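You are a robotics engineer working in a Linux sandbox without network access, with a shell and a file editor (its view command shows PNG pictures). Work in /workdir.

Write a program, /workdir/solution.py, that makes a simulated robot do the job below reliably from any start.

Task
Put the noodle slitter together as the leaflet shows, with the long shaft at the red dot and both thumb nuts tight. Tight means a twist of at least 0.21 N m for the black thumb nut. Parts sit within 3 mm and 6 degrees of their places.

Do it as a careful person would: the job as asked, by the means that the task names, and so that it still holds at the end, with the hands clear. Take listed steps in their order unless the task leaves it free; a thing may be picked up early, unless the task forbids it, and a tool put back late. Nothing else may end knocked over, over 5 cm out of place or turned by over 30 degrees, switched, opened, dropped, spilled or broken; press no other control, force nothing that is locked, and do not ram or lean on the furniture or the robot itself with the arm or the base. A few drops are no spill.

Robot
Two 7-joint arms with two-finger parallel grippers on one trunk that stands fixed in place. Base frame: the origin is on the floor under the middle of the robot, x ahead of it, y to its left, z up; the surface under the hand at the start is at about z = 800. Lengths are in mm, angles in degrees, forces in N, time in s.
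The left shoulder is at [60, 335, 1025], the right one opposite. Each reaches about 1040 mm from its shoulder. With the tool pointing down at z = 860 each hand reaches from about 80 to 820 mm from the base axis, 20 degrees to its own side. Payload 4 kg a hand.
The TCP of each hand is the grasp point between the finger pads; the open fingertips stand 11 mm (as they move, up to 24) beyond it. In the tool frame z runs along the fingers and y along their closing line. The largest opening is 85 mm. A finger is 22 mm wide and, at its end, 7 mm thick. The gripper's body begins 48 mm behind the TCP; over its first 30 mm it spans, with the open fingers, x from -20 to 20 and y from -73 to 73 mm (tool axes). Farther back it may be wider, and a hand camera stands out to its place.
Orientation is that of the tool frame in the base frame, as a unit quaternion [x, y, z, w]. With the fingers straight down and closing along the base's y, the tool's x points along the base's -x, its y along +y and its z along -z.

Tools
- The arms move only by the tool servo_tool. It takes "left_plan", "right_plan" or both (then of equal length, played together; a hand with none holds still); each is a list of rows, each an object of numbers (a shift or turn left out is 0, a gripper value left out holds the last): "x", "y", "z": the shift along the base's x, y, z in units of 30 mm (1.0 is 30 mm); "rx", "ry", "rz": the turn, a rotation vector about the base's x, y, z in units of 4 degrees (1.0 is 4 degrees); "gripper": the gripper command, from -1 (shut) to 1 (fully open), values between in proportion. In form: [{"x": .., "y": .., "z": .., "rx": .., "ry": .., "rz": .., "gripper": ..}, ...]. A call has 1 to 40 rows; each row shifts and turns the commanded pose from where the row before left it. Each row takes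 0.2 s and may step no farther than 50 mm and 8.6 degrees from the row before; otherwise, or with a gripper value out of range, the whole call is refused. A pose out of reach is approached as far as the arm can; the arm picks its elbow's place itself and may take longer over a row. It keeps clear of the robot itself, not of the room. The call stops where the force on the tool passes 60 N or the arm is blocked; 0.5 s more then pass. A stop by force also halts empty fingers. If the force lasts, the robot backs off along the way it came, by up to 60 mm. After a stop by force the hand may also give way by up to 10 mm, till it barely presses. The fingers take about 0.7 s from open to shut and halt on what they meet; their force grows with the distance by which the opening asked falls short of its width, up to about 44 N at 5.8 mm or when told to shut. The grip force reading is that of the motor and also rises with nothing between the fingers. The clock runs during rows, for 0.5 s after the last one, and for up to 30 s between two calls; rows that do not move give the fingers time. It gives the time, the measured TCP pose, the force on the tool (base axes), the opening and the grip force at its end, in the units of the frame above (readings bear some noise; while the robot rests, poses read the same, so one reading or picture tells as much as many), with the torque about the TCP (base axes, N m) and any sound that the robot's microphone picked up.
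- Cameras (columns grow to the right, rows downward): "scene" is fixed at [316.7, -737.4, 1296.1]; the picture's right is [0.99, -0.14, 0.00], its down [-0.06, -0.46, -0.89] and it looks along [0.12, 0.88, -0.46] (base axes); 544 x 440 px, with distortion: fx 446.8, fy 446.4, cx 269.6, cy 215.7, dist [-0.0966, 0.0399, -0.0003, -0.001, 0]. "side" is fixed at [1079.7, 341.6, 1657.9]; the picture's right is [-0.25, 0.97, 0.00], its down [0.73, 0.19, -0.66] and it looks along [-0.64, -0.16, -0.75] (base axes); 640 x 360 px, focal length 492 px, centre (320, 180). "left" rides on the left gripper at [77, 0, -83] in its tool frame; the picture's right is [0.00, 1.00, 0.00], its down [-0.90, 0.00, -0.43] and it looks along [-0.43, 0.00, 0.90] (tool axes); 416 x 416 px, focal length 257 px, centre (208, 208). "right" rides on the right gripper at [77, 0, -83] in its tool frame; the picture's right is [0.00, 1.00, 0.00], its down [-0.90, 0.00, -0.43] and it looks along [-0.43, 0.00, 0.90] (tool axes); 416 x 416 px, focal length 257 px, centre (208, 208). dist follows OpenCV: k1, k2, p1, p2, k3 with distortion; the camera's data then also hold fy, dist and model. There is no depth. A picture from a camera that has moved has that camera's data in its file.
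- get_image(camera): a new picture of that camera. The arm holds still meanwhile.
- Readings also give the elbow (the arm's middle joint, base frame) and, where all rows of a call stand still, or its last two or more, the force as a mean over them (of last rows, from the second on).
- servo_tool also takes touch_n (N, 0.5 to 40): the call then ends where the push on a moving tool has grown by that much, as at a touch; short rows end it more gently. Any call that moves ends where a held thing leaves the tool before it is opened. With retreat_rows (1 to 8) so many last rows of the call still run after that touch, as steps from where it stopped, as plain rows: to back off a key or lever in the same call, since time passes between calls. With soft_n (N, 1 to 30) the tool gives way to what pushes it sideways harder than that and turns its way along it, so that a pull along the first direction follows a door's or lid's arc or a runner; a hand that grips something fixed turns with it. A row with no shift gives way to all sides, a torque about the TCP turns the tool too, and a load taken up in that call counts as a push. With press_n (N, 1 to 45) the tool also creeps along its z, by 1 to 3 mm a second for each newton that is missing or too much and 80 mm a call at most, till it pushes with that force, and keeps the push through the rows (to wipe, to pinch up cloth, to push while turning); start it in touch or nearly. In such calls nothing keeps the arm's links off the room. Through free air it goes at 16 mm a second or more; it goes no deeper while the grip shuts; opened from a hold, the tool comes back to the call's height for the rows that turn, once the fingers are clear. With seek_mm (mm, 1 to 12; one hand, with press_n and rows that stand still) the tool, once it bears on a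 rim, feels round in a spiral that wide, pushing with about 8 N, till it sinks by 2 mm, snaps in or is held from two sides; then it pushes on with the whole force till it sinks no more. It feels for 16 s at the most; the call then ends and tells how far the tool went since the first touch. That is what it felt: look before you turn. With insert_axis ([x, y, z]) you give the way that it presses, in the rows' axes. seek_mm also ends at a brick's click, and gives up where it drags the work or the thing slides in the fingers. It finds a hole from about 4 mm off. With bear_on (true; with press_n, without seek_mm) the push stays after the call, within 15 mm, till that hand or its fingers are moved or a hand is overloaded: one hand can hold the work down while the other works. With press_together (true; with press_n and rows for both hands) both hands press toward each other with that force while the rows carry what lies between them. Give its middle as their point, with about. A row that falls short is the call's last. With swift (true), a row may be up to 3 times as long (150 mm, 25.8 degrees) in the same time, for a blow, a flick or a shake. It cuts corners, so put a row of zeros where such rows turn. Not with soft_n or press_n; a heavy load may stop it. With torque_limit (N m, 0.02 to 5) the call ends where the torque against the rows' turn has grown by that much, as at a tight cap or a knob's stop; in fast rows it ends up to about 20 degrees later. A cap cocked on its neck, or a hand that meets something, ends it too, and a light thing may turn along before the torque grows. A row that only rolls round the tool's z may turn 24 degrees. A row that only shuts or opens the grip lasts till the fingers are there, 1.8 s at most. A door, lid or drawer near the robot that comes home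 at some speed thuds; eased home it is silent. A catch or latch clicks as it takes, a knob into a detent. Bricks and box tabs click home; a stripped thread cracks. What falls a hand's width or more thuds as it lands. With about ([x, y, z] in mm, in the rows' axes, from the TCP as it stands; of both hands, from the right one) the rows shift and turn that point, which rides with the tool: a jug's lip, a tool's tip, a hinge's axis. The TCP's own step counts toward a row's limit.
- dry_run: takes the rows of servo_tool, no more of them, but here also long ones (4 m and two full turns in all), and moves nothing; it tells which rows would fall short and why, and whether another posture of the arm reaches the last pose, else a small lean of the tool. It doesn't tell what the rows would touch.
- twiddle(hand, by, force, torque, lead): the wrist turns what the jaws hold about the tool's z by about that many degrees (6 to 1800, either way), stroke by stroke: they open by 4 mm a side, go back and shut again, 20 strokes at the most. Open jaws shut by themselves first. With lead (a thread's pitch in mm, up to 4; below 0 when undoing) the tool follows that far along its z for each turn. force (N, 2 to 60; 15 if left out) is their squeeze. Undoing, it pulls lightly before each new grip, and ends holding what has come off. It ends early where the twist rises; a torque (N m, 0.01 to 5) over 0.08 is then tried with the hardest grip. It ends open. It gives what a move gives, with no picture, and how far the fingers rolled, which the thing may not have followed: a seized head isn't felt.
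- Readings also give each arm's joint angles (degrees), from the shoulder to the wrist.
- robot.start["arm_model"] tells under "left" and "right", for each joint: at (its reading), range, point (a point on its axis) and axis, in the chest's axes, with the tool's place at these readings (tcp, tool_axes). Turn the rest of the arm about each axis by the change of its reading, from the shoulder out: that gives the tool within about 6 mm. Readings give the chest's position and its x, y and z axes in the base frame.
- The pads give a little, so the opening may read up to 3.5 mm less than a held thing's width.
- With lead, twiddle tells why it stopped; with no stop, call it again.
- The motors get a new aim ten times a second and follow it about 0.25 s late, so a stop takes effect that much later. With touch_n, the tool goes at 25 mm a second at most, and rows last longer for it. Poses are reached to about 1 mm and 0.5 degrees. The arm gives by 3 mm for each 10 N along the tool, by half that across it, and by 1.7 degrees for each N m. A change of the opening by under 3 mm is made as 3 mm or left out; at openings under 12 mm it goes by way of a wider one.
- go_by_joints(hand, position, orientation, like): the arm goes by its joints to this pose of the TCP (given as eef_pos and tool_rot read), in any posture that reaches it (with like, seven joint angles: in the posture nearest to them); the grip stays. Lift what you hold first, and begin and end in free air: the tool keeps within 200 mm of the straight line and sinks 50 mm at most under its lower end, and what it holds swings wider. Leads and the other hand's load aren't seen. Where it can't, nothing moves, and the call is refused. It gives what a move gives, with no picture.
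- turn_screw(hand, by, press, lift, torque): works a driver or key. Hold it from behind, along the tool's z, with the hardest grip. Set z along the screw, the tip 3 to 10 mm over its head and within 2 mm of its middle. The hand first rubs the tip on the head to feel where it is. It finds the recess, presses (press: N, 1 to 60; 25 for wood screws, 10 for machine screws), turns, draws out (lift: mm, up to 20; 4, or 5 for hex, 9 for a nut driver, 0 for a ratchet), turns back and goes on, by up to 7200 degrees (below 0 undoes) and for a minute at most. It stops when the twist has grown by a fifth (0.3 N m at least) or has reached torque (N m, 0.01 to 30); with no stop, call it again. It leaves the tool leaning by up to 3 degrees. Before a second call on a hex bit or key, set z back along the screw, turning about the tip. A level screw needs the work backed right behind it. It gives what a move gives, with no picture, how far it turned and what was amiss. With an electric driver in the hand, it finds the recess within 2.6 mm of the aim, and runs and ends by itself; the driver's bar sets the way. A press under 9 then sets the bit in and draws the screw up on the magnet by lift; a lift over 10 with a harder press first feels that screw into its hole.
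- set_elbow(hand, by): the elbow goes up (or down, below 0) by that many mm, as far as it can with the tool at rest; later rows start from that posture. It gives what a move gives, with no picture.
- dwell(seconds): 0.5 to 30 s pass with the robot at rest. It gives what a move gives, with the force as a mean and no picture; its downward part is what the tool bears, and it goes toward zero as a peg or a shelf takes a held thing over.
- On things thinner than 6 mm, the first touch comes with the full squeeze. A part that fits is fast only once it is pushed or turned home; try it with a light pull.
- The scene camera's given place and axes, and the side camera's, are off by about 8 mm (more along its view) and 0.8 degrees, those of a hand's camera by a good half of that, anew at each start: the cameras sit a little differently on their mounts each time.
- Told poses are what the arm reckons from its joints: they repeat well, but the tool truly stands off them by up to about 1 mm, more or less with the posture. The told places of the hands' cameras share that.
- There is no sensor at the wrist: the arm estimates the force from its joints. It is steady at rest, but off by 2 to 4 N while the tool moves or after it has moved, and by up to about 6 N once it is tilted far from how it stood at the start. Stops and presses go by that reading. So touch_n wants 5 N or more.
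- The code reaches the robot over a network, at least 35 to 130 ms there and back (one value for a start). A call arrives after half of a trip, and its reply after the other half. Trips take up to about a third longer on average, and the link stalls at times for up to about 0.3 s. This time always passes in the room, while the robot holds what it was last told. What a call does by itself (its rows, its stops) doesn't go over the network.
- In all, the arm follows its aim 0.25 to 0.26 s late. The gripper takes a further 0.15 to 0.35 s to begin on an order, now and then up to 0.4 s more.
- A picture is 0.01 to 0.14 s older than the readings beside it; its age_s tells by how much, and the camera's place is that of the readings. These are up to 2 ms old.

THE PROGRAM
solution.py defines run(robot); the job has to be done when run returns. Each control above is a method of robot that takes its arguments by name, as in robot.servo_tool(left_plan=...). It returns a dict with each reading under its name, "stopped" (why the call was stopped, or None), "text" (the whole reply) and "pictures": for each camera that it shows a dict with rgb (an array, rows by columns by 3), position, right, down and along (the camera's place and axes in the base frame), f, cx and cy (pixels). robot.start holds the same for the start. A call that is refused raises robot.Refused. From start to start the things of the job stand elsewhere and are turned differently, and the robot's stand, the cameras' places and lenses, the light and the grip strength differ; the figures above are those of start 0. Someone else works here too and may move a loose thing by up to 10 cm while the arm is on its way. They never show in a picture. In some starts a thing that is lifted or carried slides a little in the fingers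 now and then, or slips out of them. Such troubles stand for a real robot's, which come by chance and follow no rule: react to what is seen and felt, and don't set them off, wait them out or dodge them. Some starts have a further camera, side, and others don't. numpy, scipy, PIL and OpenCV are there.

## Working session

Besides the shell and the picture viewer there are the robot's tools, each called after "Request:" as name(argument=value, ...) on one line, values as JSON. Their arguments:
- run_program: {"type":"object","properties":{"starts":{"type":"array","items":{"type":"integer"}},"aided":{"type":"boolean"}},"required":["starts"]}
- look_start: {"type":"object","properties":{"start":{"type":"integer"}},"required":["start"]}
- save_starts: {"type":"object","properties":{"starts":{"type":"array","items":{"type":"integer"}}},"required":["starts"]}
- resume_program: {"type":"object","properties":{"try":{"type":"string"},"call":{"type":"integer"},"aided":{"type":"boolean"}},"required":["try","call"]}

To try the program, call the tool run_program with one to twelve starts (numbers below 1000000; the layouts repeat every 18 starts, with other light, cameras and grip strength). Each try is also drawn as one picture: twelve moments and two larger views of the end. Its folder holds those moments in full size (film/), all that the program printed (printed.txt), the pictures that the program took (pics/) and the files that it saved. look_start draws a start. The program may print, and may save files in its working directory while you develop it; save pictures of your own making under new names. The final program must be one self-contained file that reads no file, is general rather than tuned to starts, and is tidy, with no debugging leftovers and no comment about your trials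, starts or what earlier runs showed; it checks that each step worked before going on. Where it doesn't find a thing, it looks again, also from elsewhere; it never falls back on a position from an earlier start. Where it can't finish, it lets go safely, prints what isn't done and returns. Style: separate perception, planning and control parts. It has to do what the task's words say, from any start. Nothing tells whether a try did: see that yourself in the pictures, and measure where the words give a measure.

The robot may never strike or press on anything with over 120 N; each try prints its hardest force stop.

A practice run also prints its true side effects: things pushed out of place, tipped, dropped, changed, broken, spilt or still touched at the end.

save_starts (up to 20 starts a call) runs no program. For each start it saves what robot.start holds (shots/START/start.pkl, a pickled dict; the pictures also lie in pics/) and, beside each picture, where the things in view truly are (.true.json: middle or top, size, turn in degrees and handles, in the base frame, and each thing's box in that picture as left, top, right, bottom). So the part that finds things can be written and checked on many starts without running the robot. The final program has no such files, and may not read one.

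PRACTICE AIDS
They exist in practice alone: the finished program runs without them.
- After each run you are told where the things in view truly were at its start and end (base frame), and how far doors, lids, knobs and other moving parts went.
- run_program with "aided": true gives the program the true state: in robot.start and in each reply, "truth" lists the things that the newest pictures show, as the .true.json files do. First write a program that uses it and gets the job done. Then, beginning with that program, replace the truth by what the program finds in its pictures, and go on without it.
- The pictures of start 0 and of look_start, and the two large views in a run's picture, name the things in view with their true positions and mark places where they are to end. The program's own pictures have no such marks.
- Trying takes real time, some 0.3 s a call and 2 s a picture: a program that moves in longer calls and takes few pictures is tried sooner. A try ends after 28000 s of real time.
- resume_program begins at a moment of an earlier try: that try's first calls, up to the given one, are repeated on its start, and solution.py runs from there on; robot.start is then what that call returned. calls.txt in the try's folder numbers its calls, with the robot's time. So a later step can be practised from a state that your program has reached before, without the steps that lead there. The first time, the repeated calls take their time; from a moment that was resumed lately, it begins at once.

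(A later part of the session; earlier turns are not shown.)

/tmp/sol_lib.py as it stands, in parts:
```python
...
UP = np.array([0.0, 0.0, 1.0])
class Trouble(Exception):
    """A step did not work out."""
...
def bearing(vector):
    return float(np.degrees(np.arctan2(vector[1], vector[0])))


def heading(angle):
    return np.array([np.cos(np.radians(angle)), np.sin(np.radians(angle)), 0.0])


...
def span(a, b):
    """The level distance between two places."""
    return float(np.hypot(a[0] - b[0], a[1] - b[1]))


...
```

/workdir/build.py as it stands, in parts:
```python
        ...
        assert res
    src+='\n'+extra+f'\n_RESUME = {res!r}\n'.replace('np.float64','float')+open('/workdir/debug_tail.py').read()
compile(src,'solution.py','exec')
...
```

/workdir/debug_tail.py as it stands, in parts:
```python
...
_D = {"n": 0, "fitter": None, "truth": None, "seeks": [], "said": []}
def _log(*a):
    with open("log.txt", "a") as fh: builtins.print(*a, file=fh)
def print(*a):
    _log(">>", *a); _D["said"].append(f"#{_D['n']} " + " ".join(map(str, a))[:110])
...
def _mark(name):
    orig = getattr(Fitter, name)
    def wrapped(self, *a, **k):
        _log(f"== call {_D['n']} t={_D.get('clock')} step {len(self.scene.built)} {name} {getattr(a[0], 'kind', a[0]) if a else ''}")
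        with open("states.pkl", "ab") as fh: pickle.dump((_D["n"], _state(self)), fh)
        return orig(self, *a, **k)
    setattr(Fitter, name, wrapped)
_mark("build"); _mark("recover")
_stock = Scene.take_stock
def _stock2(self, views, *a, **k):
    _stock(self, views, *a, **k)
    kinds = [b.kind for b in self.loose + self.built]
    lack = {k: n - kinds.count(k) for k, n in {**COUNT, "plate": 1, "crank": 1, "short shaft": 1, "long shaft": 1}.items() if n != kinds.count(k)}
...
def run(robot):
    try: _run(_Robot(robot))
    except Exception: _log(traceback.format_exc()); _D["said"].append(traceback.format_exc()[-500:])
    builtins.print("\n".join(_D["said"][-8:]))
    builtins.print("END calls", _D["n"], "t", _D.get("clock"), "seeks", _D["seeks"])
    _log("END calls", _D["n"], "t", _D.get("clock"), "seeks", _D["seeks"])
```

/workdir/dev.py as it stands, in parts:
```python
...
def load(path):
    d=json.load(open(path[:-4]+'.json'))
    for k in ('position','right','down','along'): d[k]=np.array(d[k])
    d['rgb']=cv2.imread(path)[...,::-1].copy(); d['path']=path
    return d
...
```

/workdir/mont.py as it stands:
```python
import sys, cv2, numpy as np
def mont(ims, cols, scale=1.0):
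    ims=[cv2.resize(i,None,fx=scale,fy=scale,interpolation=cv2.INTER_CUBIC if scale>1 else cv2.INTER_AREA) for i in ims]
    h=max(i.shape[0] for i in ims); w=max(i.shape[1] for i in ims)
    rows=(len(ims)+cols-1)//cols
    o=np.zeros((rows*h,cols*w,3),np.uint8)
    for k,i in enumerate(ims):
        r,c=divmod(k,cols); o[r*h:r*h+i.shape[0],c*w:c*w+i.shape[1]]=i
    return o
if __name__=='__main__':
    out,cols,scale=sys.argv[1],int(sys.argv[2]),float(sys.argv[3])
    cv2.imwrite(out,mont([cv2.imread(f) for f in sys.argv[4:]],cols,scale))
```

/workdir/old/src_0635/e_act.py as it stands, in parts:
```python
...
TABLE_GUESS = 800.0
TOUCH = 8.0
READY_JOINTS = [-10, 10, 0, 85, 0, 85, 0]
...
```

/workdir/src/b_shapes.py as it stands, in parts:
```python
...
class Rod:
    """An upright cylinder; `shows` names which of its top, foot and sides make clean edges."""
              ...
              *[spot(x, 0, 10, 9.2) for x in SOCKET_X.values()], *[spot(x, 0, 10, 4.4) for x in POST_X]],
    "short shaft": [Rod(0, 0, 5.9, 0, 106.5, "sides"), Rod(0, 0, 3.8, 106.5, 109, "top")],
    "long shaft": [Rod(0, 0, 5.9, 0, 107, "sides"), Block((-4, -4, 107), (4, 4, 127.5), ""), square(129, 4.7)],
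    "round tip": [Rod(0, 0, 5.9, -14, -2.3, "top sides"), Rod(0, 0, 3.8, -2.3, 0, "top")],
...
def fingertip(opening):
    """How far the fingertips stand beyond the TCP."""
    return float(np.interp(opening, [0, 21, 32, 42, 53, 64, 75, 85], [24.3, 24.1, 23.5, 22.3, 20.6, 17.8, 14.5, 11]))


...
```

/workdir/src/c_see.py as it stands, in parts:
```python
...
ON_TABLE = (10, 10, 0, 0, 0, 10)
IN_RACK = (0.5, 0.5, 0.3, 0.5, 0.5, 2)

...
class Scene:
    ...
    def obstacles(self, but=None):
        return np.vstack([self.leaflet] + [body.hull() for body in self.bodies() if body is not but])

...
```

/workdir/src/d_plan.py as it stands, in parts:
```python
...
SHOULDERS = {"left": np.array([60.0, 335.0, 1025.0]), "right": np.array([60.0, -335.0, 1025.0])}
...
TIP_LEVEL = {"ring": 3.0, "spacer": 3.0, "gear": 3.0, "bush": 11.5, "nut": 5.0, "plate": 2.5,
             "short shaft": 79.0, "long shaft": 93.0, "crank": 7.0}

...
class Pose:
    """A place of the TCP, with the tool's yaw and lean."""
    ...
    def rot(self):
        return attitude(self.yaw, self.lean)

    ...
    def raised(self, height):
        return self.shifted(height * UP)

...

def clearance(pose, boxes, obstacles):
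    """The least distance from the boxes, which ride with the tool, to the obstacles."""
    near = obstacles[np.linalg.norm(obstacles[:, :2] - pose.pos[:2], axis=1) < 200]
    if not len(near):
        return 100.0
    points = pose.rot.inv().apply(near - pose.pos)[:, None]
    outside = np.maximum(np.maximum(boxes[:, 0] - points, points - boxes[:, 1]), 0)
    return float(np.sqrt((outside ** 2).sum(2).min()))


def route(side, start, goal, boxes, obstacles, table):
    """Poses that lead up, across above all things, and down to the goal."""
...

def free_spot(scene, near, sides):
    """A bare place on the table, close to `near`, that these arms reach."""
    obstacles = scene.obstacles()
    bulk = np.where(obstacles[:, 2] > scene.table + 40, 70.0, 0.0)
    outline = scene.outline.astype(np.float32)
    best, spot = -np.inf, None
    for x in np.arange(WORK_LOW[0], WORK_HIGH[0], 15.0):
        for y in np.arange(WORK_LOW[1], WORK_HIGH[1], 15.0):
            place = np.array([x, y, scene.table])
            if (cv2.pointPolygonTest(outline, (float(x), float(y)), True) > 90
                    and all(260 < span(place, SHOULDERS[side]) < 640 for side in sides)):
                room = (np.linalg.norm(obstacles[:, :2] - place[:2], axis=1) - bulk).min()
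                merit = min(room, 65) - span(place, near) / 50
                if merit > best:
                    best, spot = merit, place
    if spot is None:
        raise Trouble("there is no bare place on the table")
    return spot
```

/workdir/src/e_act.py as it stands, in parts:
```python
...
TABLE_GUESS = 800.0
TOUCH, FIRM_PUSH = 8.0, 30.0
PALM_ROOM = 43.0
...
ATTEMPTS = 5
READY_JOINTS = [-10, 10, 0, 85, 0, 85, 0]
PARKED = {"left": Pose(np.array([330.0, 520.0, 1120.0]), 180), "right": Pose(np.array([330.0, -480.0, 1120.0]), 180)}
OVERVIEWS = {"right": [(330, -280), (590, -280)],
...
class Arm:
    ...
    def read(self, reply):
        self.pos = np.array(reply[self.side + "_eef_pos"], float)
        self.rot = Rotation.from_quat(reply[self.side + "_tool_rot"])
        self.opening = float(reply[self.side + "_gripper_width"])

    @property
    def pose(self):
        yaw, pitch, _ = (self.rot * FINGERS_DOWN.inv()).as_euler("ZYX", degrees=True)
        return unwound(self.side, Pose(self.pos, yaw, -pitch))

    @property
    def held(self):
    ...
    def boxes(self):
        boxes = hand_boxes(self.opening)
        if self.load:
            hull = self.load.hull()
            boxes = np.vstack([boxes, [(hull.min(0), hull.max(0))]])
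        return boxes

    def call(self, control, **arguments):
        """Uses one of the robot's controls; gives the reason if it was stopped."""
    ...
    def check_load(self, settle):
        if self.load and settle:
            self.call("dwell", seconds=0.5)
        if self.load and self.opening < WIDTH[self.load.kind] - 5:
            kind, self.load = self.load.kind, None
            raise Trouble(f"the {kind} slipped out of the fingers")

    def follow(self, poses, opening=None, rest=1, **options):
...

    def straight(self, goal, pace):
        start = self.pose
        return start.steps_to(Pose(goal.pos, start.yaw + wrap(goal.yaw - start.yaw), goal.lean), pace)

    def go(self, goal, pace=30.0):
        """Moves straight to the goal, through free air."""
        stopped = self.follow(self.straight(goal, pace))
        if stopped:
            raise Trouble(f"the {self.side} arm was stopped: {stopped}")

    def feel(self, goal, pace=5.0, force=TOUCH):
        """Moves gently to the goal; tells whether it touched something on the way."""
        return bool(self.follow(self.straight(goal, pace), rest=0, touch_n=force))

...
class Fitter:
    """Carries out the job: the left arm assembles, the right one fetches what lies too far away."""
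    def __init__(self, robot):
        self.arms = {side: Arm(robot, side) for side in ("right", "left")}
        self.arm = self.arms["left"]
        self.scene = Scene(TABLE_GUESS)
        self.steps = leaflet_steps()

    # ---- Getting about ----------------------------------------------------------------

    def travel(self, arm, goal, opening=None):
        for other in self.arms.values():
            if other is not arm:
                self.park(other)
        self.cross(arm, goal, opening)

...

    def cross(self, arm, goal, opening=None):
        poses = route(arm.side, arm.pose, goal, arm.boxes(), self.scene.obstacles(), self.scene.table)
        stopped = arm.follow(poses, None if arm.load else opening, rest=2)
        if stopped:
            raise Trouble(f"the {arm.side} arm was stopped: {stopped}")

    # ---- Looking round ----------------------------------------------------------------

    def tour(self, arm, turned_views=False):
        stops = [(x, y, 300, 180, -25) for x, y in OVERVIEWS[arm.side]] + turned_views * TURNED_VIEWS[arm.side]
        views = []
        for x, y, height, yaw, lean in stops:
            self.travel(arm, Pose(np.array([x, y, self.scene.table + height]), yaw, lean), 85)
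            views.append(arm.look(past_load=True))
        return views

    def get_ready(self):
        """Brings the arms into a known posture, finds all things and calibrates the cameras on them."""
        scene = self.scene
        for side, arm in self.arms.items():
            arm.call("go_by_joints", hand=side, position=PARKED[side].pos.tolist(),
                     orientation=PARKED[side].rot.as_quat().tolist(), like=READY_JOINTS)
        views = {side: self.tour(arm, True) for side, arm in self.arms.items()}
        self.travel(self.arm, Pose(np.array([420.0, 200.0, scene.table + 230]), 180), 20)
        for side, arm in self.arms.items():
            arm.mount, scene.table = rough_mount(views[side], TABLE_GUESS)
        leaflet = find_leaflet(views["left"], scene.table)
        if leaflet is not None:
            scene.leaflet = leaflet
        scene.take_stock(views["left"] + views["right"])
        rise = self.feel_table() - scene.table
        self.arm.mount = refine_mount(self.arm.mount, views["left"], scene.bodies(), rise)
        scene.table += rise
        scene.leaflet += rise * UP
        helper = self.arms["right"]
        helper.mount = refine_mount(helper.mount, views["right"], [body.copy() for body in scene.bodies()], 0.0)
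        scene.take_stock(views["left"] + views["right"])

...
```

```bash
cd /workdir && ls runs | tail -12; grep -n "crank" runs/013_start22/log.txt | head -20 | cut -c1-260; awk '/step 21 build/{f=1} f' runs/013_start22/log.txt | head -30 | cut -c1-230; head -5 runs/013_start22/calls.txt | cut -c1-400
```

```text
010_start3
011_start3
012_start3
013_start18
013_start19
013_start20
013_start21
013_start22
013_start23
013_start24
013_start25
014_start21
293:== call 382 t=1033.7 step 19 build crank
295:  fit#384 refit_loose crank m=0.73 pos [569.52 390.39 829.2 ] d [ 0.14 -0.04 -0.06] yaw -83.1 (+0.5) tilt 0.6
298:  fit#390 find_load crank m=0.63 pos [519.58 211.58 959.41] d [-0.37  0.03  0.  ] yaw -82.3 (-0.1) tilt 0.6
299:  fit#390 find_load crank m=0.90 pos [519.67 211.09 958.81] d [-0.28 -0.46 -0.6 ] yaw -82.4 (-0.1) tilt 1.6
305:  release crank at [ 19.91  -0.16 123.31]
308:  fit#406 shows_built crank m=0.42 pos [520.23 241.11 922.69] d [-0.6  -0.29 -0.2 ] yaw -84.0 (-1.6) tilt 0.1
310:  fit#408 shows_built crank m=0.41 pos [520.62 240.74 923.48] d [-0.49  0.03  0.59] yaw -81.7 (+0.7) tilt 0.4
311:>> Trouble with the crank: the crank is not at its place
315:  stock table 799.9 (array([501.29, 238.07, 799.89]), 7.6) (array([562.2 , 441.12, 799.89]), 97.0) 0 built 19 lack {'crank': 1}
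317:  fit#430 shows_built crank m=0.39 pos [519.64 241.   921.93] d [-1.18 -0.88 -0.96] yaw -83.6 (-1.2) tilt 0.4
319:  fit#432 shows_built crank m=0.41 pos [520.93 240.61 923.84] d [-0.3   0.09  0.95] yaw -81.9 (+0.5) tilt 0.4
320:>> Trouble with the crank: no crank is in sight
324:  stock table 799.9 (array([501.41, 237.89, 799.89]), 7.6) (array([562.31, 441.67, 799.89]), 97.2) 0 built 19 lack {'crank': 1}
326:  fit#470 shows_built crank m=0.36 pos [519.66 241.27 922.08] d [-1.33 -0.83 -0.81] yaw -81.3 (+0.9) tilt 0.9
328:  fit#472 shows_built crank m=0.40 pos [520.49 240.71 923.36] d [-0.49 -0.08  0.47] yaw -81.4 (+0.9) tilt 0.4
329:>> Trouble with the crank: no crank is in sight
333:  stock table 799.9 (array([501.17, 238.1 , 799.89]), 7.7) (array([562.44, 441.89, 799.89]), 97.2) 0 built 19 lack {'crank': 1}
335:  fit#510 shows_built crank m=0.38 pos [520.43 241.35 922.65] d [-0.71 -0.47 -0.24] yaw -82.8 (-0.5) tilt 0.3
337:  fit#512 shows_built crank m=0.40 pos [520.18 240.63 923.19] d [-0.6  -0.13  0.3 ] yaw -81.2 (+1.1) tilt 0.4
338:>> Trouble with the crank: no crank is in sight
1 6.8 s go_by_joints
2 13.4 s go_by_joints
3 15.8 s servo_tool
4 16.0 s get_image
5 18.6 s servo_tool
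```

```bash
cd /workdir && cat dev.py show.py t6.py t8.py | cut -c1-220; ls runs/013_start22 | head -20
```

```text
import json, glob, numpy as np, cv2
from scipy.spatial.transform import Rotation as Rot
np.set_printoptions(precision=2,suppress=True,linewidth=200)
def load(path):
    d=json.load(open(path[:-4]+'.json'))
    for k in ('position','right','down','along'): d[k]=np.array(d[k])
    d['rgb']=cv2.imread(path)[...,::-1].copy(); d['path']=path
    return d
def grid(img,x0,y0,x1,y1,s=8,step=10):
    c=cv2.resize(img[y0:y1,x0:x1,::-1],None,fx=s,fy=s,interpolation=cv2.INTER_CUBIC)
    for x in range((x0//step+1)*step,x1,step):
        X=int((x-x0+.5)*s); cv2.line(c,(X,0),(X,8),(0,255,255),1); cv2.putText(c,str(x),(X-12,20),0,.35,(0,255,255))
    for y in range((y0//step+1)*step,y1,step):
        Y=int((y-y0+.5)*s); cv2.line(c,(0,Y),(8,Y),(0,255,255),1); cv2.putText(c,str(y),(10,Y+4),0,.35,(0,255,255))
    return c
import pickle, time
from mont import mont
def lib(*names):
    import sys, types
    src=''.join(open(f).read() for f in (names or sorted(glob.glob('/workdir/src/[a-z]_*.py'))))
    open('/tmp/sol_lib.py','w').write(src)
    sys.path.insert(0,'/tmp'); import importlib; return importlib.import_module('sol_lib')
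def truth(s):
    return json.load(open(f'/workdir/shots/{s%18}/pics/000_scene.true.json'))['things']
def overlay(S,view,bodies,s=2,others=None,crop=None,mask=False):
    im=cv2.resize(view.rgb[...,::-1].clip(0,255).astype(np.uint8),None,fx=s,fy=s,interpolation=cv2.INTER_CUBIC)
    if mask:
        m=cv2.resize(view.clear,None,fx=s,fy=s)<0.5; im[m,1]=np.minimum(im[m,1].astype(int)+50,255)
    for b in bodies:
        _,px,_=S.visible_edges(b,view,bodies if others is None else others)
        for p in px: cv2.circle(im,tuple(((p+.5)*s*16-8).round().astype(int)),12,(0,255,0),-1,cv2.LINE_AA,4)
    if crop is not None:
        c=((view.project(crop[0])+.5)*s).astype(int); r=crop[1]
        im=cv2.copyMakeBorder(im,r,r,r,r,0); c=np.clip(c,0,int(416*s)); im=im[c[1]:c[1]+2*r,c[0]:c[0]+2*r]
    return im
def records(path):
    out=[]
    with open(path,'rb') as fh:
        while True:
            try: out.append(pickle.load(fh))
            except EOFError: return out
def unpack(S,t): return None if t is None else S.Body(t[0],np.array(t[1]),Rot.from_quat(t[2]))
def looks(run): return {r['n']:r for r in records(f'/workdir/runs/{run}/looks.pkl')}
def mkview(S,r,mount=None):
    p=dict(r['pic']); p['rgb']=cv2.imdecode(np.frombuffer(p['rgb'],np.uint8),1)
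    return S.View(p,np.array(r['state']['mounts'][r['side']]) if mount is None else mount,r['pos'],r.get('hand') or S.hand_outline(r['opening']))
def mkscene(S,d):
    s=S.Scene(d['table']); s.outline=None if d['outline'] is None else np.array(d['outline']); s.frame=unpack(S,d['frame']); s.rack=unpack(S,d['rack'])
    s.leaflet=np.array(d['leaflet']).reshape(-1,3); s.loose=[unpack(S,b) for b in d['loose']]; s.built=[unpack(S,b) for b in d['built']]
    return s
def raw(r): return cv2.imdecode(np.frombuffer(r['pic']['rgb'],np.uint8),1)[...,::-1]
"""show.py run scale cols n[:x0,y0,x1,y1][r] ..."""
from dev import *
import sys,os
S=lib()
if os.path.exists('v/a.png'): os.remove('v/a.png')
run=sys.argv[1]; s=float(sys.argv[2]); cols=int(sys.argv[3]); ims=[]
L=looks(run); F=records(f'runs/{run}/fits.pkl')
for a in sys.argv[4:]:
    if '_start' in a: run=a; L=looks(run); F=records(f'runs/{run}/fits.pkl'); continue
    plain=a.endswith('r'); a=a.rstrip('r'); n,*box=a.split(':'); n=int(n)
    v=mkview(S,L[n])
    fs=[f for f in F if f['n']==n]
    im=cv2.resize(np.ascontiguousarray(raw(L[n])),None,fx=s,fy=s,interpolation=cv2.INTER_CUBIC)
    if not plain:
        for f in fs:
            b=unpack(S,f['after']); o=[unpack(S,t) for t in f['others']]
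            _,px,_=S.visible_edges(b,v,o)
            for p in px: cv2.circle(im,tuple(((p+.5)*s*16-8).round().astype(int)),14,(0,255,0),-1,cv2.LINE_AA,4)
    if box:
        x0,y0,x1,y1=[int(int(t)*s) for t in box[0].split(',')]; im=np.ascontiguousarray(im[y0:y1,x0:x1])
    cv2.putText(im,str(n),(4,16),0,.5,(0,255,255)); ims.append(im)
cv2.imwrite('v/a.png',mont(ims,cols))
from dev import *
import sys
S=lib()
for run in sys.argv[1:]:
    L=looks(run)
    for n,r in L.items():
        if r['why']=='sight':
            v=mkview(S,r); rot=Rot.from_quat(r['rot'])
            b=unpack(S,r['state']['loads']['left']).out_of(r['pos'],rot); yaw=S.bearing(rot.apply([-1,0,0]))
            l0=b.into(r['pos'],rot); ms=[]
            f=S.fit
            def g(body,*a,**k):
                m=f(body,*a,**k); ms.append((round(m,2),(body.into(r['pos'],rot).pos-l0.pos).round(1).tolist(),round(body.tilt,1))); return m
            S.fit=g; l=S.find_load(b,v,yaw).into(r['pos'],rot); S.fit=f
            print(n,b.kind,ms[-2:],l.pos-l0.pos)
"""in-hand estimates against the truth, in tool axes"""
from dev import *
import sys, collections
S=lib(); E=collections.defaultdict(list)
for run in sorted(glob.glob('runs/'+sys.argv[1]+'*')):
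    run=run[5:]; L=looks(run); F=records(f'runs/{run}/fits.pkl')
    for n,r in L.items():
        if r['why']!='sight' or abs(r['state']['table']-800)>2: continue
        fs=[f for f in F if f['n']==n and f['why']=='find_load']
        if len(fs)<2: continue
        rot=Rot.from_quat(r['rot']); kind=fs[0]['after'][0]
        key={'short shaft':'short','long shaft':'long'}.get(kind,kind)
        T=[t for t in r['truth'] if key in t['name']]
        if not T: continue
        bs=[unpack(S,fs[0]['before'])]+[unpack(S,f['after']) for f in fs]
        cs=[b.at((0,0,S.HEIGHT[kind]/2)) for b in bs]
        t=min(T,key=lambda t:np.linalg.norm(t['centre']-cs[0]))
        fr=[t for t in r['truth'] if 'frame' in t['name']][0]
        e=[rot.inv().apply(c-t['centre']) for c in cs]
        if np.abs(e[0]).max()>1.8 or t['tilt']>1: print(run,n,kind,'prior err',e[0],'firm',round(fs[0]['m'],2),'slid err',e[2],round(fs[1]['m'],2),'true tilt',t['tilt'],'est',round(bs[2].tilt,1))
        else: E[kind].append(np.concatenate(e))
for k,v in E.items():
    v=np.array(v); print(k,len(v),'mean prior/firm/slid',v.mean(0),'sd',v.std(0))
calls.txt
film
film.png
fits.pkl
log.txt
looks.pkl
pics
printed.txt
solution.py
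states.pkl
```

```bash
cd /workdir && sed -n 293,310p runs/013_start22/log.txt | cut -c1-230; python3 show.py 013_start22 2 3 384 390 406 && ls v
```

```text
== call 382 t=1033.7 step 19 build crank
  fit#384 refit_loose rack m=0.58 pos [563.19 440.57 799.89] d [ 0.01 -0.08  0.  ] yaw -82.8 (+0.2) tilt 0.0
  fit#384 refit_loose crank m=0.73 pos [569.52 390.39 829.2 ] d [ 0.14 -0.04 -0.06] yaw -83.1 (+0.5) tilt 0.6
  #386 servo_tool {'touch_n': 8.0} pos [569.1, 391.1, 860.1] F [-0.3, 1.9, 0.3] Tz 0.05 w 40.3 stop=  
  #387 grip 0 -> 21.8 pos [569.1 391.1 860.1]
  fit#390 find_load crank m=0.63 pos [519.58 211.58 959.41] d [-0.37  0.03  0.  ] yaw -82.3 (-0.1) tilt 0.6
  fit#390 find_load crank m=0.90 pos [519.67 211.09 958.81] d [-0.28 -0.46 -0.6 ] yaw -82.4 (-0.1) tilt 1.6
  fit#390 refit_frame frame m=0.82 pos [501.94 237.77 799.89] d [-0.29 -1.39  0.  ] yaw 7.8 (+0.2) tilt 0.0 TRUE [503.0, 239.0, 865.0] foot 800.0 yaw 8.0 tilt 0
  tip#390 square tip m=0.73 off [0.06 0.29 0.  ] yaw -2.6
  #398 line_up in 7: err [-0.68  0.36 -0.09] yaw 0.16 lean 0.6
  #399 servo_tool {'touch_n': 6} pos [522.0, 241.6, 965.3] F [0.5, 0.2, 0.6] Tz -0.02 w 21.8 stop=  
  #400 servo_tool {'touch_n': 8.0} pos [522.1, 241.1, 953.8] F [-1.1, 1.6, 0.9] Tz 0.01 w 21.8 stop=row 6 (left hand): TOUCH  
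  release crank at [ 19.91  -0.16 123.31]
  #403 grip 38 -> 38.1 pos [522.4 240.9 954.7]
  fit#406 refit_frame frame m=0.68 pos [501.01 238.76 799.89] d [-0.93  0.99  0.  ] yaw 7.8 (+0.3) tilt 0.0 TRUE [503.0, 239.0, 865.0] foot 800.0 yaw 8.0 tilt 0
  fit#406 shows_built crank m=0.42 pos [520.23 241.11 922.69] d [-0.6  -0.29 -0.2 ] yaw -84.0 (-1.6) tilt 0.1
  fit#408 refit_frame frame m=0.79 pos [501.29 238.07 799.89] d [ 0.28 -0.69  0.  ] yaw 7.7 (+0.1) tilt 0.0 TRUE [503.0, 239.0, 865.0] foot 800.0 yaw 8.0 tilt 0
  fit#408 shows_built crank m=0.41 pos [520.62 240.74 923.48] d [-0.49  0.03  0.59] yaw -81.7 (+0.7) tilt 0.4
a.png
b.png
c.png
cal12.pkl
cal14.pkl
cal17.pkl
cal3.pkl
cal5.pkl
cal7.pkl
```

View /workdir/v/a.png

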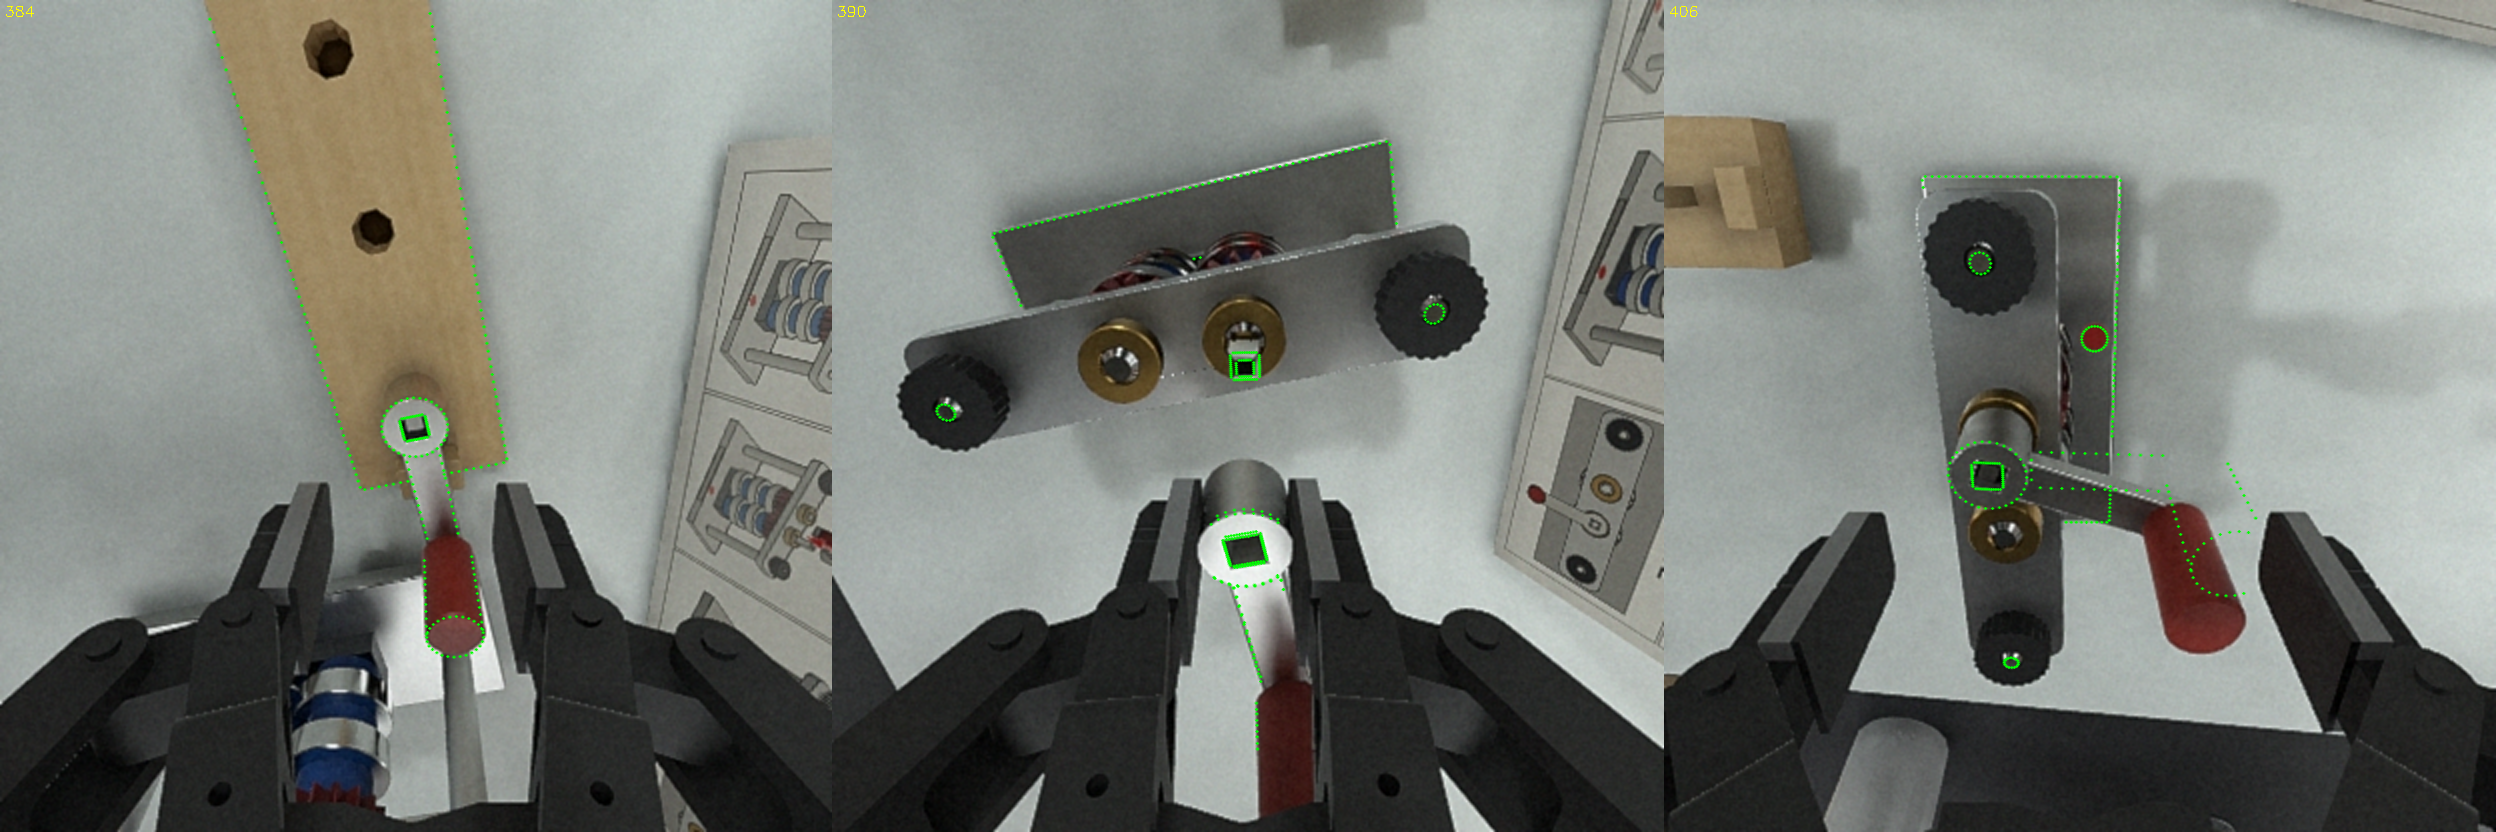

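```bash
cd /workdir && for r in 013_start19 013_start20 013_start24; do echo $r; grep -n "shaft\|seek\|touch_n" runs/$r/log.txt | head -22 | cut -c1-200; done 2>&1 | head -48; grep -h "tip#" runs/013*/log.txt | awk '{print $2,$3,$4}' | sed 's/m=//' | sort | awk '{k=$1; a[k]=a[k]" "$3} END{for(k in a) print k, a[k]}' | cut -c1-700
```

```text
013_start19
2:  #38 servo_tool {'touch_n': 6} pos [390.9, 50.2, 824.2] F [0.0, 1.5, 2.3] Tz 0.13 w 19.6 stop=row 17 (left hand): TOUCH  
4:== call 39 t=107.3 step 0 build short shaft
6:  fit#41 refit_loose short shaft m=0.54 pos [609.67 427.26 806.13] d [ 0.03  0.   -0.03] yaw -93.0 (+0.0) tilt 0.4 TRUE [611.0, 427.0, 861.0] foot 806.0 yaw -93.0 tilt 0
7:  #43 servo_tool {'touch_n': 8.0} pos [610.2, 428.2, 909.2] F [-0.7, 2.2, 0.9] Tz 0.08 w 30.4 stop=  
9:  fit#47 find_load short shaft m=0.60 pos [542.3  164.48 845.73] d [-0.01  0.23  0.  ] yaw -150.2 (+0.0) tilt 0.6 TRUE [544.0, 164.0, 900.0] foot 846.0 yaw -150.0 tilt 0
10:  fit#47 find_load short shaft m=0.63 pos [539.6  164.28 845.21] d [-2.71  0.03 -0.53] yaw -150.2 (+0.0) tilt 1.7 TRUE [544.0, 164.0, 900.0] foot 846.0 yaw -150.0 tilt 0
13:  #50 servo_tool {'touch_n': 6} pos [544.2, 163.5, 922.6] F [-1.7, 0.9, -0.3] Tz 0.07 w 12.0 stop=  
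14:  #51 servo_tool {'touch_n': 8.0} pos [544.1, 164.3, 917.4] F [-0.6, 1.0, 1.4] Tz 0.13 w 12.0 stop=row 4 (left hand): TOUCH  
15:  release short shaft at [-20.19   0.65  13.94]
18:  fit#56 shows_built short shaft m=0.62 pos [541.66 165.96 813.59] d [-1.88  1.53 -0.49] yaw 3.0 (-0.0) tilt 1.0 TRUE [543.0, 164.0, 869.0] foot 814.0 yaw -149.0 tilt 0
19:== call 56 t=152.3 step 1 build long shaft
21:  fit#58 refit_loose long shaft m=0.66 pos [607.44 378.5  806.23] d [-0.    0.8  -0.05] yaw -92.7 (+0.0) tilt 0.3 TRUE [608.0, 378.0, 871.0] foot 806.0 yaw -93.0 tilt 0
22:  #60 servo_tool {'touch_n': 8.0} pos [607.0, 377.7, 923.3] F [-0.5, 0.1, 1.2] Tz 0.27 w 30.0 stop=  
24:  fit#64 find_load long shaft m=0.61 pos [583.7  166.12 845.64] d [-0.01  0.28  0.  ] yaw -90.0 (+0.0) tilt 0.5 TRUE [584.0, 165.0, 909.0] foot 845.0 yaw -90.0 tilt 0
25:  fit#64 find_load long shaft m=0.73 pos [587.18 166.45 845.82] d [3.47 0.61 0.18] yaw -90.0 (+0.0) tilt 1.4 TRUE [584.0, 165.0, 909.0] foot 845.0 yaw -90.0 tilt 0
28:  #69 servo_tool {'touch_n': 6} pos [581.1, 165.5, 943.4] F [1.0, -0.1, 0.4] Tz 0.14 w 12.0 stop=row 5 (left hand): TOUCH  
29:  #71 servo_tool {'press_n': 8, 'seek_mm': 3} pos [581.2, 163.9, 941.6] F [0.8, 4.4, 7.5] Tz 0.06 w 11.6 stop= ['ch: [-0.4, -2.0, -1.9]'] the left tool went since the first touch: [-0.4, -2.0, -1.9
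30:>> Trouble with the long shaft: the long shaft did not go on
33:  stock table 800.1 (array([563.64, 165.45, 800.09]), 3.0) (array([607.55, 368.61, 800.09]), -92.7) 18 built 1 lack {'long shaft': 1}
34:  fit#92 find_load long shaft m=0.61 pos [582.7  166.4  846.95] d [ 0.01 -0.14  0.  ] yaw -89.5 (+0.0) tilt 0.7 TRUE [581.0, 165.0, 913.0] foot 848.0 yaw -96.0 tilt 2
35:  fit#92 find_load long shaft m=0.71 pos [581.02 166.15 847.62] d [-1.68 -0.39  0.67] yaw -89.5 (-0.0) tilt 1.0 TRUE [581.0, 165.0, 913.0] foot 848.0 yaw -96.0 tilt 2
38:  #95 servo_tool {'touch_n': 6} pos [581.1, 165.9, 941.5] F [-1.1, 0.5, 1.1] Tz 0.28 w 11.6 stop=row 5 (left hand): TOUCH  
013_start20
2:  #38 servo_tool {'touch_n': 6} pos [569.7, 275.3, 824.3] F [-0.5, -0.9, 0.2] Tz 0.46 w 20.3 stop=row 16 (left hand): TOUCH  
4:== call 39 t=108.8 step 0 build short shaft
6:  fit#41 refit_loose short shaft m=0.47 pos [562.28 587.4  806.38] d [ 0.31 -0.3   0.04] yaw -77.7 (+0.0) tilt 0.3 TRUE [563.0, 588.0, 861.0] foot 806.0 yaw -77.0 tilt 0
7:  #43 servo_tool {'touch_n': 8.0} pos [563.2, 588.1, 908.9] F [-0.5, -1.6, 1.3] Tz 0.28 w 30.4 stop=  
9:  fit#47 find_load short shaft m=0.70 pos [424.14 255.53 845.98] d [0.07 0.03 0.  ] yaw 141.3 (+0.0) tilt 0.4 TRUE [424.0, 255.0, 900.0] foot 846.0 yaw 142.0 tilt 1
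10:  fit#47 find_load short shaft m=0.81 pos [424.21 255.41 847.3 ] d [ 0.14 -0.08  1.32] yaw 141.3 (+0.0) tilt 0.4 TRUE [424.0, 255.0, 900.0] foot 846.0 yaw 142.0 tilt 1
13:  #50 servo_tool {'touch_n': 6} pos [424.0, 257.0, 921.4] F [-1.1, -0.5, -1.3] Tz 0.3 w 12.1 stop=  
14:  #51 servo_tool {'touch_n': 8.0} pos [423.7, 256.4, 917.1] F [-0.1, -0.6, -0.5] Tz 0.34 w 12.1 stop=row 4 (left hand): TOUCH  
15:  release short shaft at [-20.5    0.57  14.29]
18:  fit#56 shows_built short shaft m=0.82 pos [423.59 257.96 815.66] d [-0.03  1.56  1.46] yaw -66.5 (+0.0) tilt 0.5 TRUE [423.0, 257.0, 869.0] foot 814.0 yaw 141.0 tilt 0
19:== call 56 t=156.0 step 1 build long shaft
21:  fit#58 refit_loose long shaft m=0.72 pos [572.49 539.32 806.24] d [-0.66  0.79  0.01] yaw -77.4 (-0.0) tilt 0.1 TRUE [573.0, 539.0, 871.0] foot 806.0 yaw -77.0 tilt 0
22:  #60 servo_tool {'touch_n': 8.0} pos [573.3, 539.6, 922.8] F [-1.7, -0.9, -0.4] Tz 0.45 w 29.6 stop=  
24:  fit#64 find_load long shaft m=0.66 pos [439.87 220.38 845.24] d [0.47 0.21 0.  ] yaw -158.4 (+0.0) tilt 0.3 TRUE [440.0, 219.0, 910.0] foot 845.0 yaw -158.0 tilt 0
25:  fit#64 find_load long shaft m=0.71 pos [439.98 219.98 845.85] d [ 0.57 -0.19  0.61] yaw -158.4 (-0.0) tilt 0.2 TRUE [440.0, 219.0, 910.0] foot 845.0 yaw -158.0 tilt 0
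28:  #67 servo_tool {'touch_n': 6} pos [439.7, 218.7, 942.5] F [-1.6, -1.2, 1.0] Tz 0.37 w 12.1 stop=row 5 (left hand): TOUCH  
29:  #69 servo_tool {'press_n': 8, 'seek_mm': 3} pos [441.0, 216.6, 941.5] F [0.2, -1.4, 7.5] Tz -0.02 w 12.1 stop= ['uch: [1.2, -2.1, -1.1]'] the left tool went since the first touch: [1.2, -2.1, -1.
30:>> Trouble with the long shaft: the long shaft did not go on
34:>> Trouble with the long shaft: the long shaft slipped out of the fingers
38:  stock table 800.2 (array([431.52, 238.15, 800.19]), -66.5) (array([576.08, 530.45, 800.19]), -77.5) 18 built 1 lack {'long shaft': 1}
40:  fit#120 shows_built long shaft m=0.26 pos [439.4  219.08 813.49] d [-0.13 -0.52 -0.71] yaw -66.7 (-0.2) tilt 0.5 TRUE [451.0, 284.0, 825.0] foot 797.0 yaw 173.0 tilt 109
42:  fit#122 shows_built long shaft m=0.43 pos [440.31 219.72 813.17] d [ 0.35 -0.08 -1.02] yaw -66.8 (-0.3) tilt 0.3 TRUE [451.0, 284.0, 825.0] foot 797.0 yaw 173.0 tilt 109
013_start24
2:  #38 servo_tool {'touch_n': 6} pos [450.8, -25.2, 833.7] F [-0.5, -0.4, 2.7] Tz -0.17 w 19.6 stop=row 10 (left hand): TOUCH  
square  0.23 0.23 0.30 0.33 0.36 0.36 0.45 0.46 0.46 0.47 0.55 0.56 0.60 0.61 0.61 0.62 0.64 0.65 0.65 0.70 0.70 0.71 0.73 0.74 0.74 0.75 0.76 0.76 0.77 0.78 0.78 0.79 0.79 0.79 0.80 0.80 0.80 0.83
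round  0.70 0.70 0.70 0.70 0.71 0.71 0.72 0.72 0.72 0.74 0.74 0.75 0.76 0.76 0.76 0.77 0.77 0.78 0.78 0.78 0.79 0.79 0.79 0.80 0.80 0.80 0.82 0.86
stud  0.58 0.61 0.63 0.69
```

```bash
cd /workdir && cp -r src old/src_013 && python3 - <<'E'
import re
def sub(path, a, b, n=1):
    s=open(path).read(); assert s.count(a)>=1, (path,a); open(path,'w').write(s.replace(a,b) if n==0 else s.replace(a,b,n))
B,C,D,E='src/b_shapes.py','src/c_see.py','src/d_plan.py','src/e_act.py'
sub(B,'"short shaft": [Rod(0, 0, 5.9, 0, 106.5, "sides")','"short shaft": [Rod(0, 0, 5.9, 0, 106.5, "foot sides")')
sub(B,'"long shaft": [Rod(0, 0, 5.9, 0, 107, "sides")','"long shaft": [Rod(0, 0, 5.9, 0, 107, "foot sides")')
sub(C,'IN_RACK = (0.5, 0.5, 0.3, 0.5, 0.5, 2)','IN_RACK = (0.5, 0.5, 0.3, 0.05, 0.05, 2)')
sub(D,'"short shaft": 79.0, "long shaft": 93.0','"short shaft": 60.0, "long shaft": 68.0')
sub(D,'''def clearance(pose''','''def easy_posture(side, pose, table):
    """A high pose on the way to this one, and the joint angles that reach it without twisting the arm."""
    way, mirror = bearing(pose.pos - SHOULDERS[side]), -1 if side == "left" else 1
    place = np.r_[(SHOULDERS[side] + 400 * heading(way))[:2], table + 340]
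    return Pose(place, way + 180), [mirror * way, 15, 0, 80, 0, 85, 0]


def clearance(pose''')
sub(D,'''def free_spot(scene, near, sides):
    """A bare place on the table, close to `near`, that these arms reach."""''','''def free_spot(scene, near, sides, shunned=()):
    """A bare place on the table, close to `near` and well away from the shunned ones, that these arms reach."""''')
sub(D,'''                    and all(260 < span(place, SHOULDERS[side]) < 640 for side in sides)):''','''                    and all(260 < span(place, SHOULDERS[side]) < 640 for side in sides)
                    and all(span(place, other) > 200 for other in shunned)):''')
sub(E,'TOUCH, FIRM_PUSH = 8.0, 30.0','TOUCH = 8.0')
sub(E,'''READY_JOINTS = [-10, 10, 0, 85, 0, 85, 0]
''','''PECKS = [(0, 0), (1.4, 0), (-1.4, 0), (0, 1.3), (0, -1.3), (1.4, 1.3), (-1.4, -1.3), (1.4, -1.3), (-1.4, 1.3),
         (2.8, 0), (-2.8, 0)]
''')
sub(E,'''        self.opening = float(reply[self.side + "_gripper_width"])
''','''        self.opening = float(reply[self.side + "_gripper_width"])
        self.joints = np.array(reply[self.side + "_joint angles"], float)

    @property
    def twist(self):
        """How far the joints that roll the upper arm and the forearm stand from their middle."""
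        return float(np.abs(self.joints[[2, 4]]).max())
''')
sub(E,'''    def cross(self, arm, goal, opening=None):
        poses = route(arm.side, arm.pose, goal, arm.boxes(), self.scene.obstacles(), self.scene.table)
        stopped = arm.follow(poses, None if arm.load else opening, rest=2)
        if stopped:
            raise Trouble(f"the {arm.side} arm was stopped: {stopped}")
''','''    def cross(self, arm, goal, opening=None):
        """Goes to the goal above all things, untwisting the arm where that is needed."""
        if arm.twist > (100 if arm.load else 60):
            self.untwist(arm, goal)
        self.fly(arm, goal, opening)
        if arm.twist > 120 or not arm.is_at(goal):
            self.untwist(arm, goal)
            self.fly(arm, goal, opening)
        if not arm.is_at(goal):
            raise Trouble(f"the {arm.side} arm does not get there")

    def fly(self, arm, goal, opening=None):
        poses = route(arm.side, arm.pose, goal, arm.boxes(), self.scene.obstacles(), self.scene.table)
        stopped = arm.follow(poses, None if arm.load else opening, rest=2)
        if stopped:
            raise Trouble(f"the {arm.side} arm was stopped: {stopped}")

    def untwist(self, arm, goal):
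        pose, joints = easy_posture(arm.side, goal, self.scene.table)
        self.fly(arm, pose)
        arm.take_posture(pose, joints)
''')
sub(E,'''    def straight(self, goal, pace):''','''    def take_posture(self, pose, joints):
        self.call("go_by_joints", hand=self.side, position=pose.pos.tolist(), orientation=pose.rot.as_quat().tolist(),
                  like=joints)
        self.check_load(settle=False)

    def is_at(self, goal):
        return np.linalg.norm(self.pos - goal.pos) < 5 and (self.rot * goal.rot.inv()).magnitude() < 0.05

    def straight(self, goal, pace):''')
sub(E,'''            arm.call("go_by_joints", hand=side, position=PARKED[side].pos.tolist(),
                     orientation=PARKED[side].rot.as_quat().tolist(), like=READY_JOINTS)
''','''            arm.take_posture(*easy_posture(side, PARKED[side], scene.table))
''')
sub(E,'''        arm = self.arm
        above = Pose(free_spot(self.scene, arm.pos, ["left"]) + (fingertip(20) + 30) * UP, 180)
        self.travel(arm, above)
        if not arm.feel(above.raised(-55), 2, 6):
            raise Trouble("the table is not where the pictures show it")
        height = arm.pos[2] - fingertip(arm.opening)
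        arm.go(above)
        return height
''','''        """The table's height: the lower of two touches, since one may land on an overlooked part."""
        arm, touches = self.arm, []
        for _ in range(2):
            above = Pose(free_spot(self.scene, arm.pos, ["left"], touches) + (fingertip(20) + 30) * UP, 180)
            self.travel(arm, above, 20)
            if not arm.feel(above.raised(-55), 2, 6):
                raise Trouble("the table is not where the pictures show it")
            touches.append(arm.pos - fingertip(arm.opening) * UP)
            arm.go(above)
        low, high = sorted(touch[2] for touch in touches)
        return (low + high) / 2 if high - low < 2 else low
''')
sub(E,'''        self.travel(self.arm, Pose(np.array([420.0, 200.0, scene.table + 230]), 180), 20)
''','')
sub('debug_tail.py','''_mark("build"); _mark("recover")''','''_mark("build"); _mark("recover")
_untw = Fitter.untwist
def _untw2(self, arm, goal):
    j = arm.joints; _untw(self, arm, goal); _log(f"  #{_D['n']} untwist {arm.side} load={arm.load and arm.load.kind} {j.round()} -> {arm.joints.round()}"); _D["untw"] = _D.get("untw", 0) + 1
Fitter.untwist = _untw2''')
sub('debug_tail.py','''    builtins.print("END calls", _D["n"], "t", _D.get("clock"), "seeks", _D["seeks"])''','''    builtins.print("END calls", _D["n"], "t", _D.get("clock"), "pecks", _D["seeks"], "untwists", _D.get("untw"))''')
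E
python3 - <<'E'
import pickle
d=pickle.load(open('/workdir/shots/0/start.pkl','rb')); print([k for k in d]); print([(j['at'],j['range']) for j in d['arm_model']['left']['joints']] if 'joints' in d['arm_model']['left'] else d['arm_model']['left'])
E
```

```text
['stopped', 'text', 'clock', 'left_eef_pos', 'left_tool_rot', 'left_ft_force', 'left_wrist_torque', 'left_gripper_width', 'left_grip_force', 'left_joint angles', 'left_elbow', 'right_eef_pos', 'right_tool_rot', 'right_ft_force', 'right_wrist_torque', 'right_gripper_width', 'right_grip_force', 'right_joint angles', 'right_elbow', 'chest position', 'chest axes', 'pictures', 'arm_model']
{'at': [1.59, 7.17, -18.12, 88.85, 2.21, 84.34, 160.21], 'range': [[-175.0, 175.0], [-126.0, 126.0], [-175.0, 175.0], [2.0, 145.0], [-175.0, 175.0], [-117.0, 117.0], [-175.0, 175.0]], 'point': [[60.0, 330.0, -128.4], [60.1, 335.4, 0.0], [86.6, 341.0, 208.7], [110.7, 334.3, 417.7], [303.7, 258.0, 397.4], [402.8, 222.2, 387.0], [402.7, 222.0, 219.5]], 'axis': [[0.0, 0.0, -1.0], [0.0277, 0.9996, 0.0], [0.1247, -0.0035, 0.9922], [0.3348, 0.9415, -0.0388], [0.9363, -0.337, -0.0987], [0.3386, 0.9409, -0.0004], [-0.0001, -0.0004, -1.0]], 'slides': [False, False, False, False, False, False, False], 'tcp': [402.7, 221.9, 77.5], 'tool_axes': [[-1.0, 0.0, 0.0001], [0.0, 1.0, -0.0004], [-0.0001, -0.0004, -1.0]]}
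```

```bash
cd /workdir && python3 t6.py 013_start18 013_start19 013_start20 013_start21 013_start22 013_start23 013_start24 013_start25 | grep shaft | cut -c1-170; python3 show.py 013_start19 4 3 47:150,130,270,340r 64:150,130,270,340r 013_start20 64:150,130,270,340r
```

```text
47 short shaft [(0.56, [0.0, 0.2, 0.0], 0.5), (0.7, [-0.7, 0.3, -0.7], 0.5)] [0.  0.2 0. ]
64 long shaft [(0.76, [-0.0, -0.1, 0.0], 0.3), (0.8, [0.1, 0.0, -0.2], 0.1)] [-0.   -0.12  0.  ]
47 short shaft [(0.61, [-0.0, -0.2, 0.0], 0.6), (0.64, [0.5, -0.2, 0.4], 0.4)] [-0.   -0.23  0.  ]
64 long shaft [(0.63, [-0.0, -0.3, -0.0], 0.5), (0.72, [0.4, -0.4, -0.4], 0.6)] [-0.  -0.3 -0. ]
92 long shaft [(0.59, [0.0, 0.1, -0.0], 0.7), (0.74, [-5.1, 0.3, -1.2], 2.6)] [-5.13  0.32 -1.22]
134 long shaft [(0.5, [-0.0, 0.4, -0.0], 0.6), (0.62, [-0.3, 0.6, -0.3], 0.5)] [-0.   0.4 -0. ]
180 long shaft [(0.58, [0.0, -0.4, 0.0], 0.5), (0.69, [-1.0, -0.5, -0.8], 0.6)] [ 0.   -0.37  0.  ]
47 short shaft [(0.7, [0.0, -0.1, -0.0], 0.4), (0.8, [0.7, -0.1, -1.3], 0.7)] [ 0.   -0.09 -0.  ]
64 long shaft [(0.67, [-0.0, -0.5, -0.0], 0.3), (0.68, [-0.4, -0.5, -0.6], 0.5)] [-0.  -0.5 -0. ]
47 short shaft [(0.65, [-0.0, -0.4, 0.0], 0.3), (0.71, [-0.9, -0.5, -0.6], 0.3)] [-0.   -0.44  0.  ]
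66 long shaft [(0.62, [-0.0, -0.7, 0.0], 0.7), (0.59, [-3.1, -0.4, -1.0], 1.8)] [-0.   -0.66  0.  ]
47 short shaft [(0.6, [-0.0, -0.7, 0.0], 0.3), (0.66, [-1.0, -0.9, 0.1], 0.4)] [-0.   -0.71  0.  ]
64 long shaft [(0.67, [0.0, -0.4, -0.0], 0.0), (0.8, [1.1, -0.5, -1.0], 0.3)] [ 0.   -0.43 -0.  ]
47 short shaft [(0.68, [-0.0, -0.5, 0.0], 0.9), (0.69, [0.4, -0.6, -0.4], 0.9)] [-0.   -0.54  0.  ]
64 long shaft [(0.54, [-0.0, -0.3, -0.0], 0.1), (0.52, [-0.2, -0.4, 0.7], 0.0)] [-0.  -0.3 -0. ]
47 short shaft [(0.44, [-0.0, -0.3, -0.0], 0.2), (0.58, [-2.8, -0.5, -0.5], 0.6)] [-2.8  -0.51 -0.45]
77 short shaft [(0.6, [0.0, -0.3, -0.0], 0.3), (0.63, [0.3, -0.3, -0.0], 0.5)] [ 0.   -0.34 -0.  ]
97 long shaft [(0.72, [-0.0, 0.3, -0.0], 0.4), (0.74, [0.6, 0.3, -1.2], 0.7)] [-0.    0.29 -0.  ]
47 short shaft [(0.71, [-0.0, 0.2, 0.0], 0.5), (0.73, [-0.2, 0.2, -1.0], 0.4)] [-0.    0.21  0.  ]
64 long shaft [(0.69, [0.0, 0.2, -0.0], 0.2), (0.7, [1.0, 0.3, -0.4], 0.4)] [ 0.    0.23 -0.  ]
```

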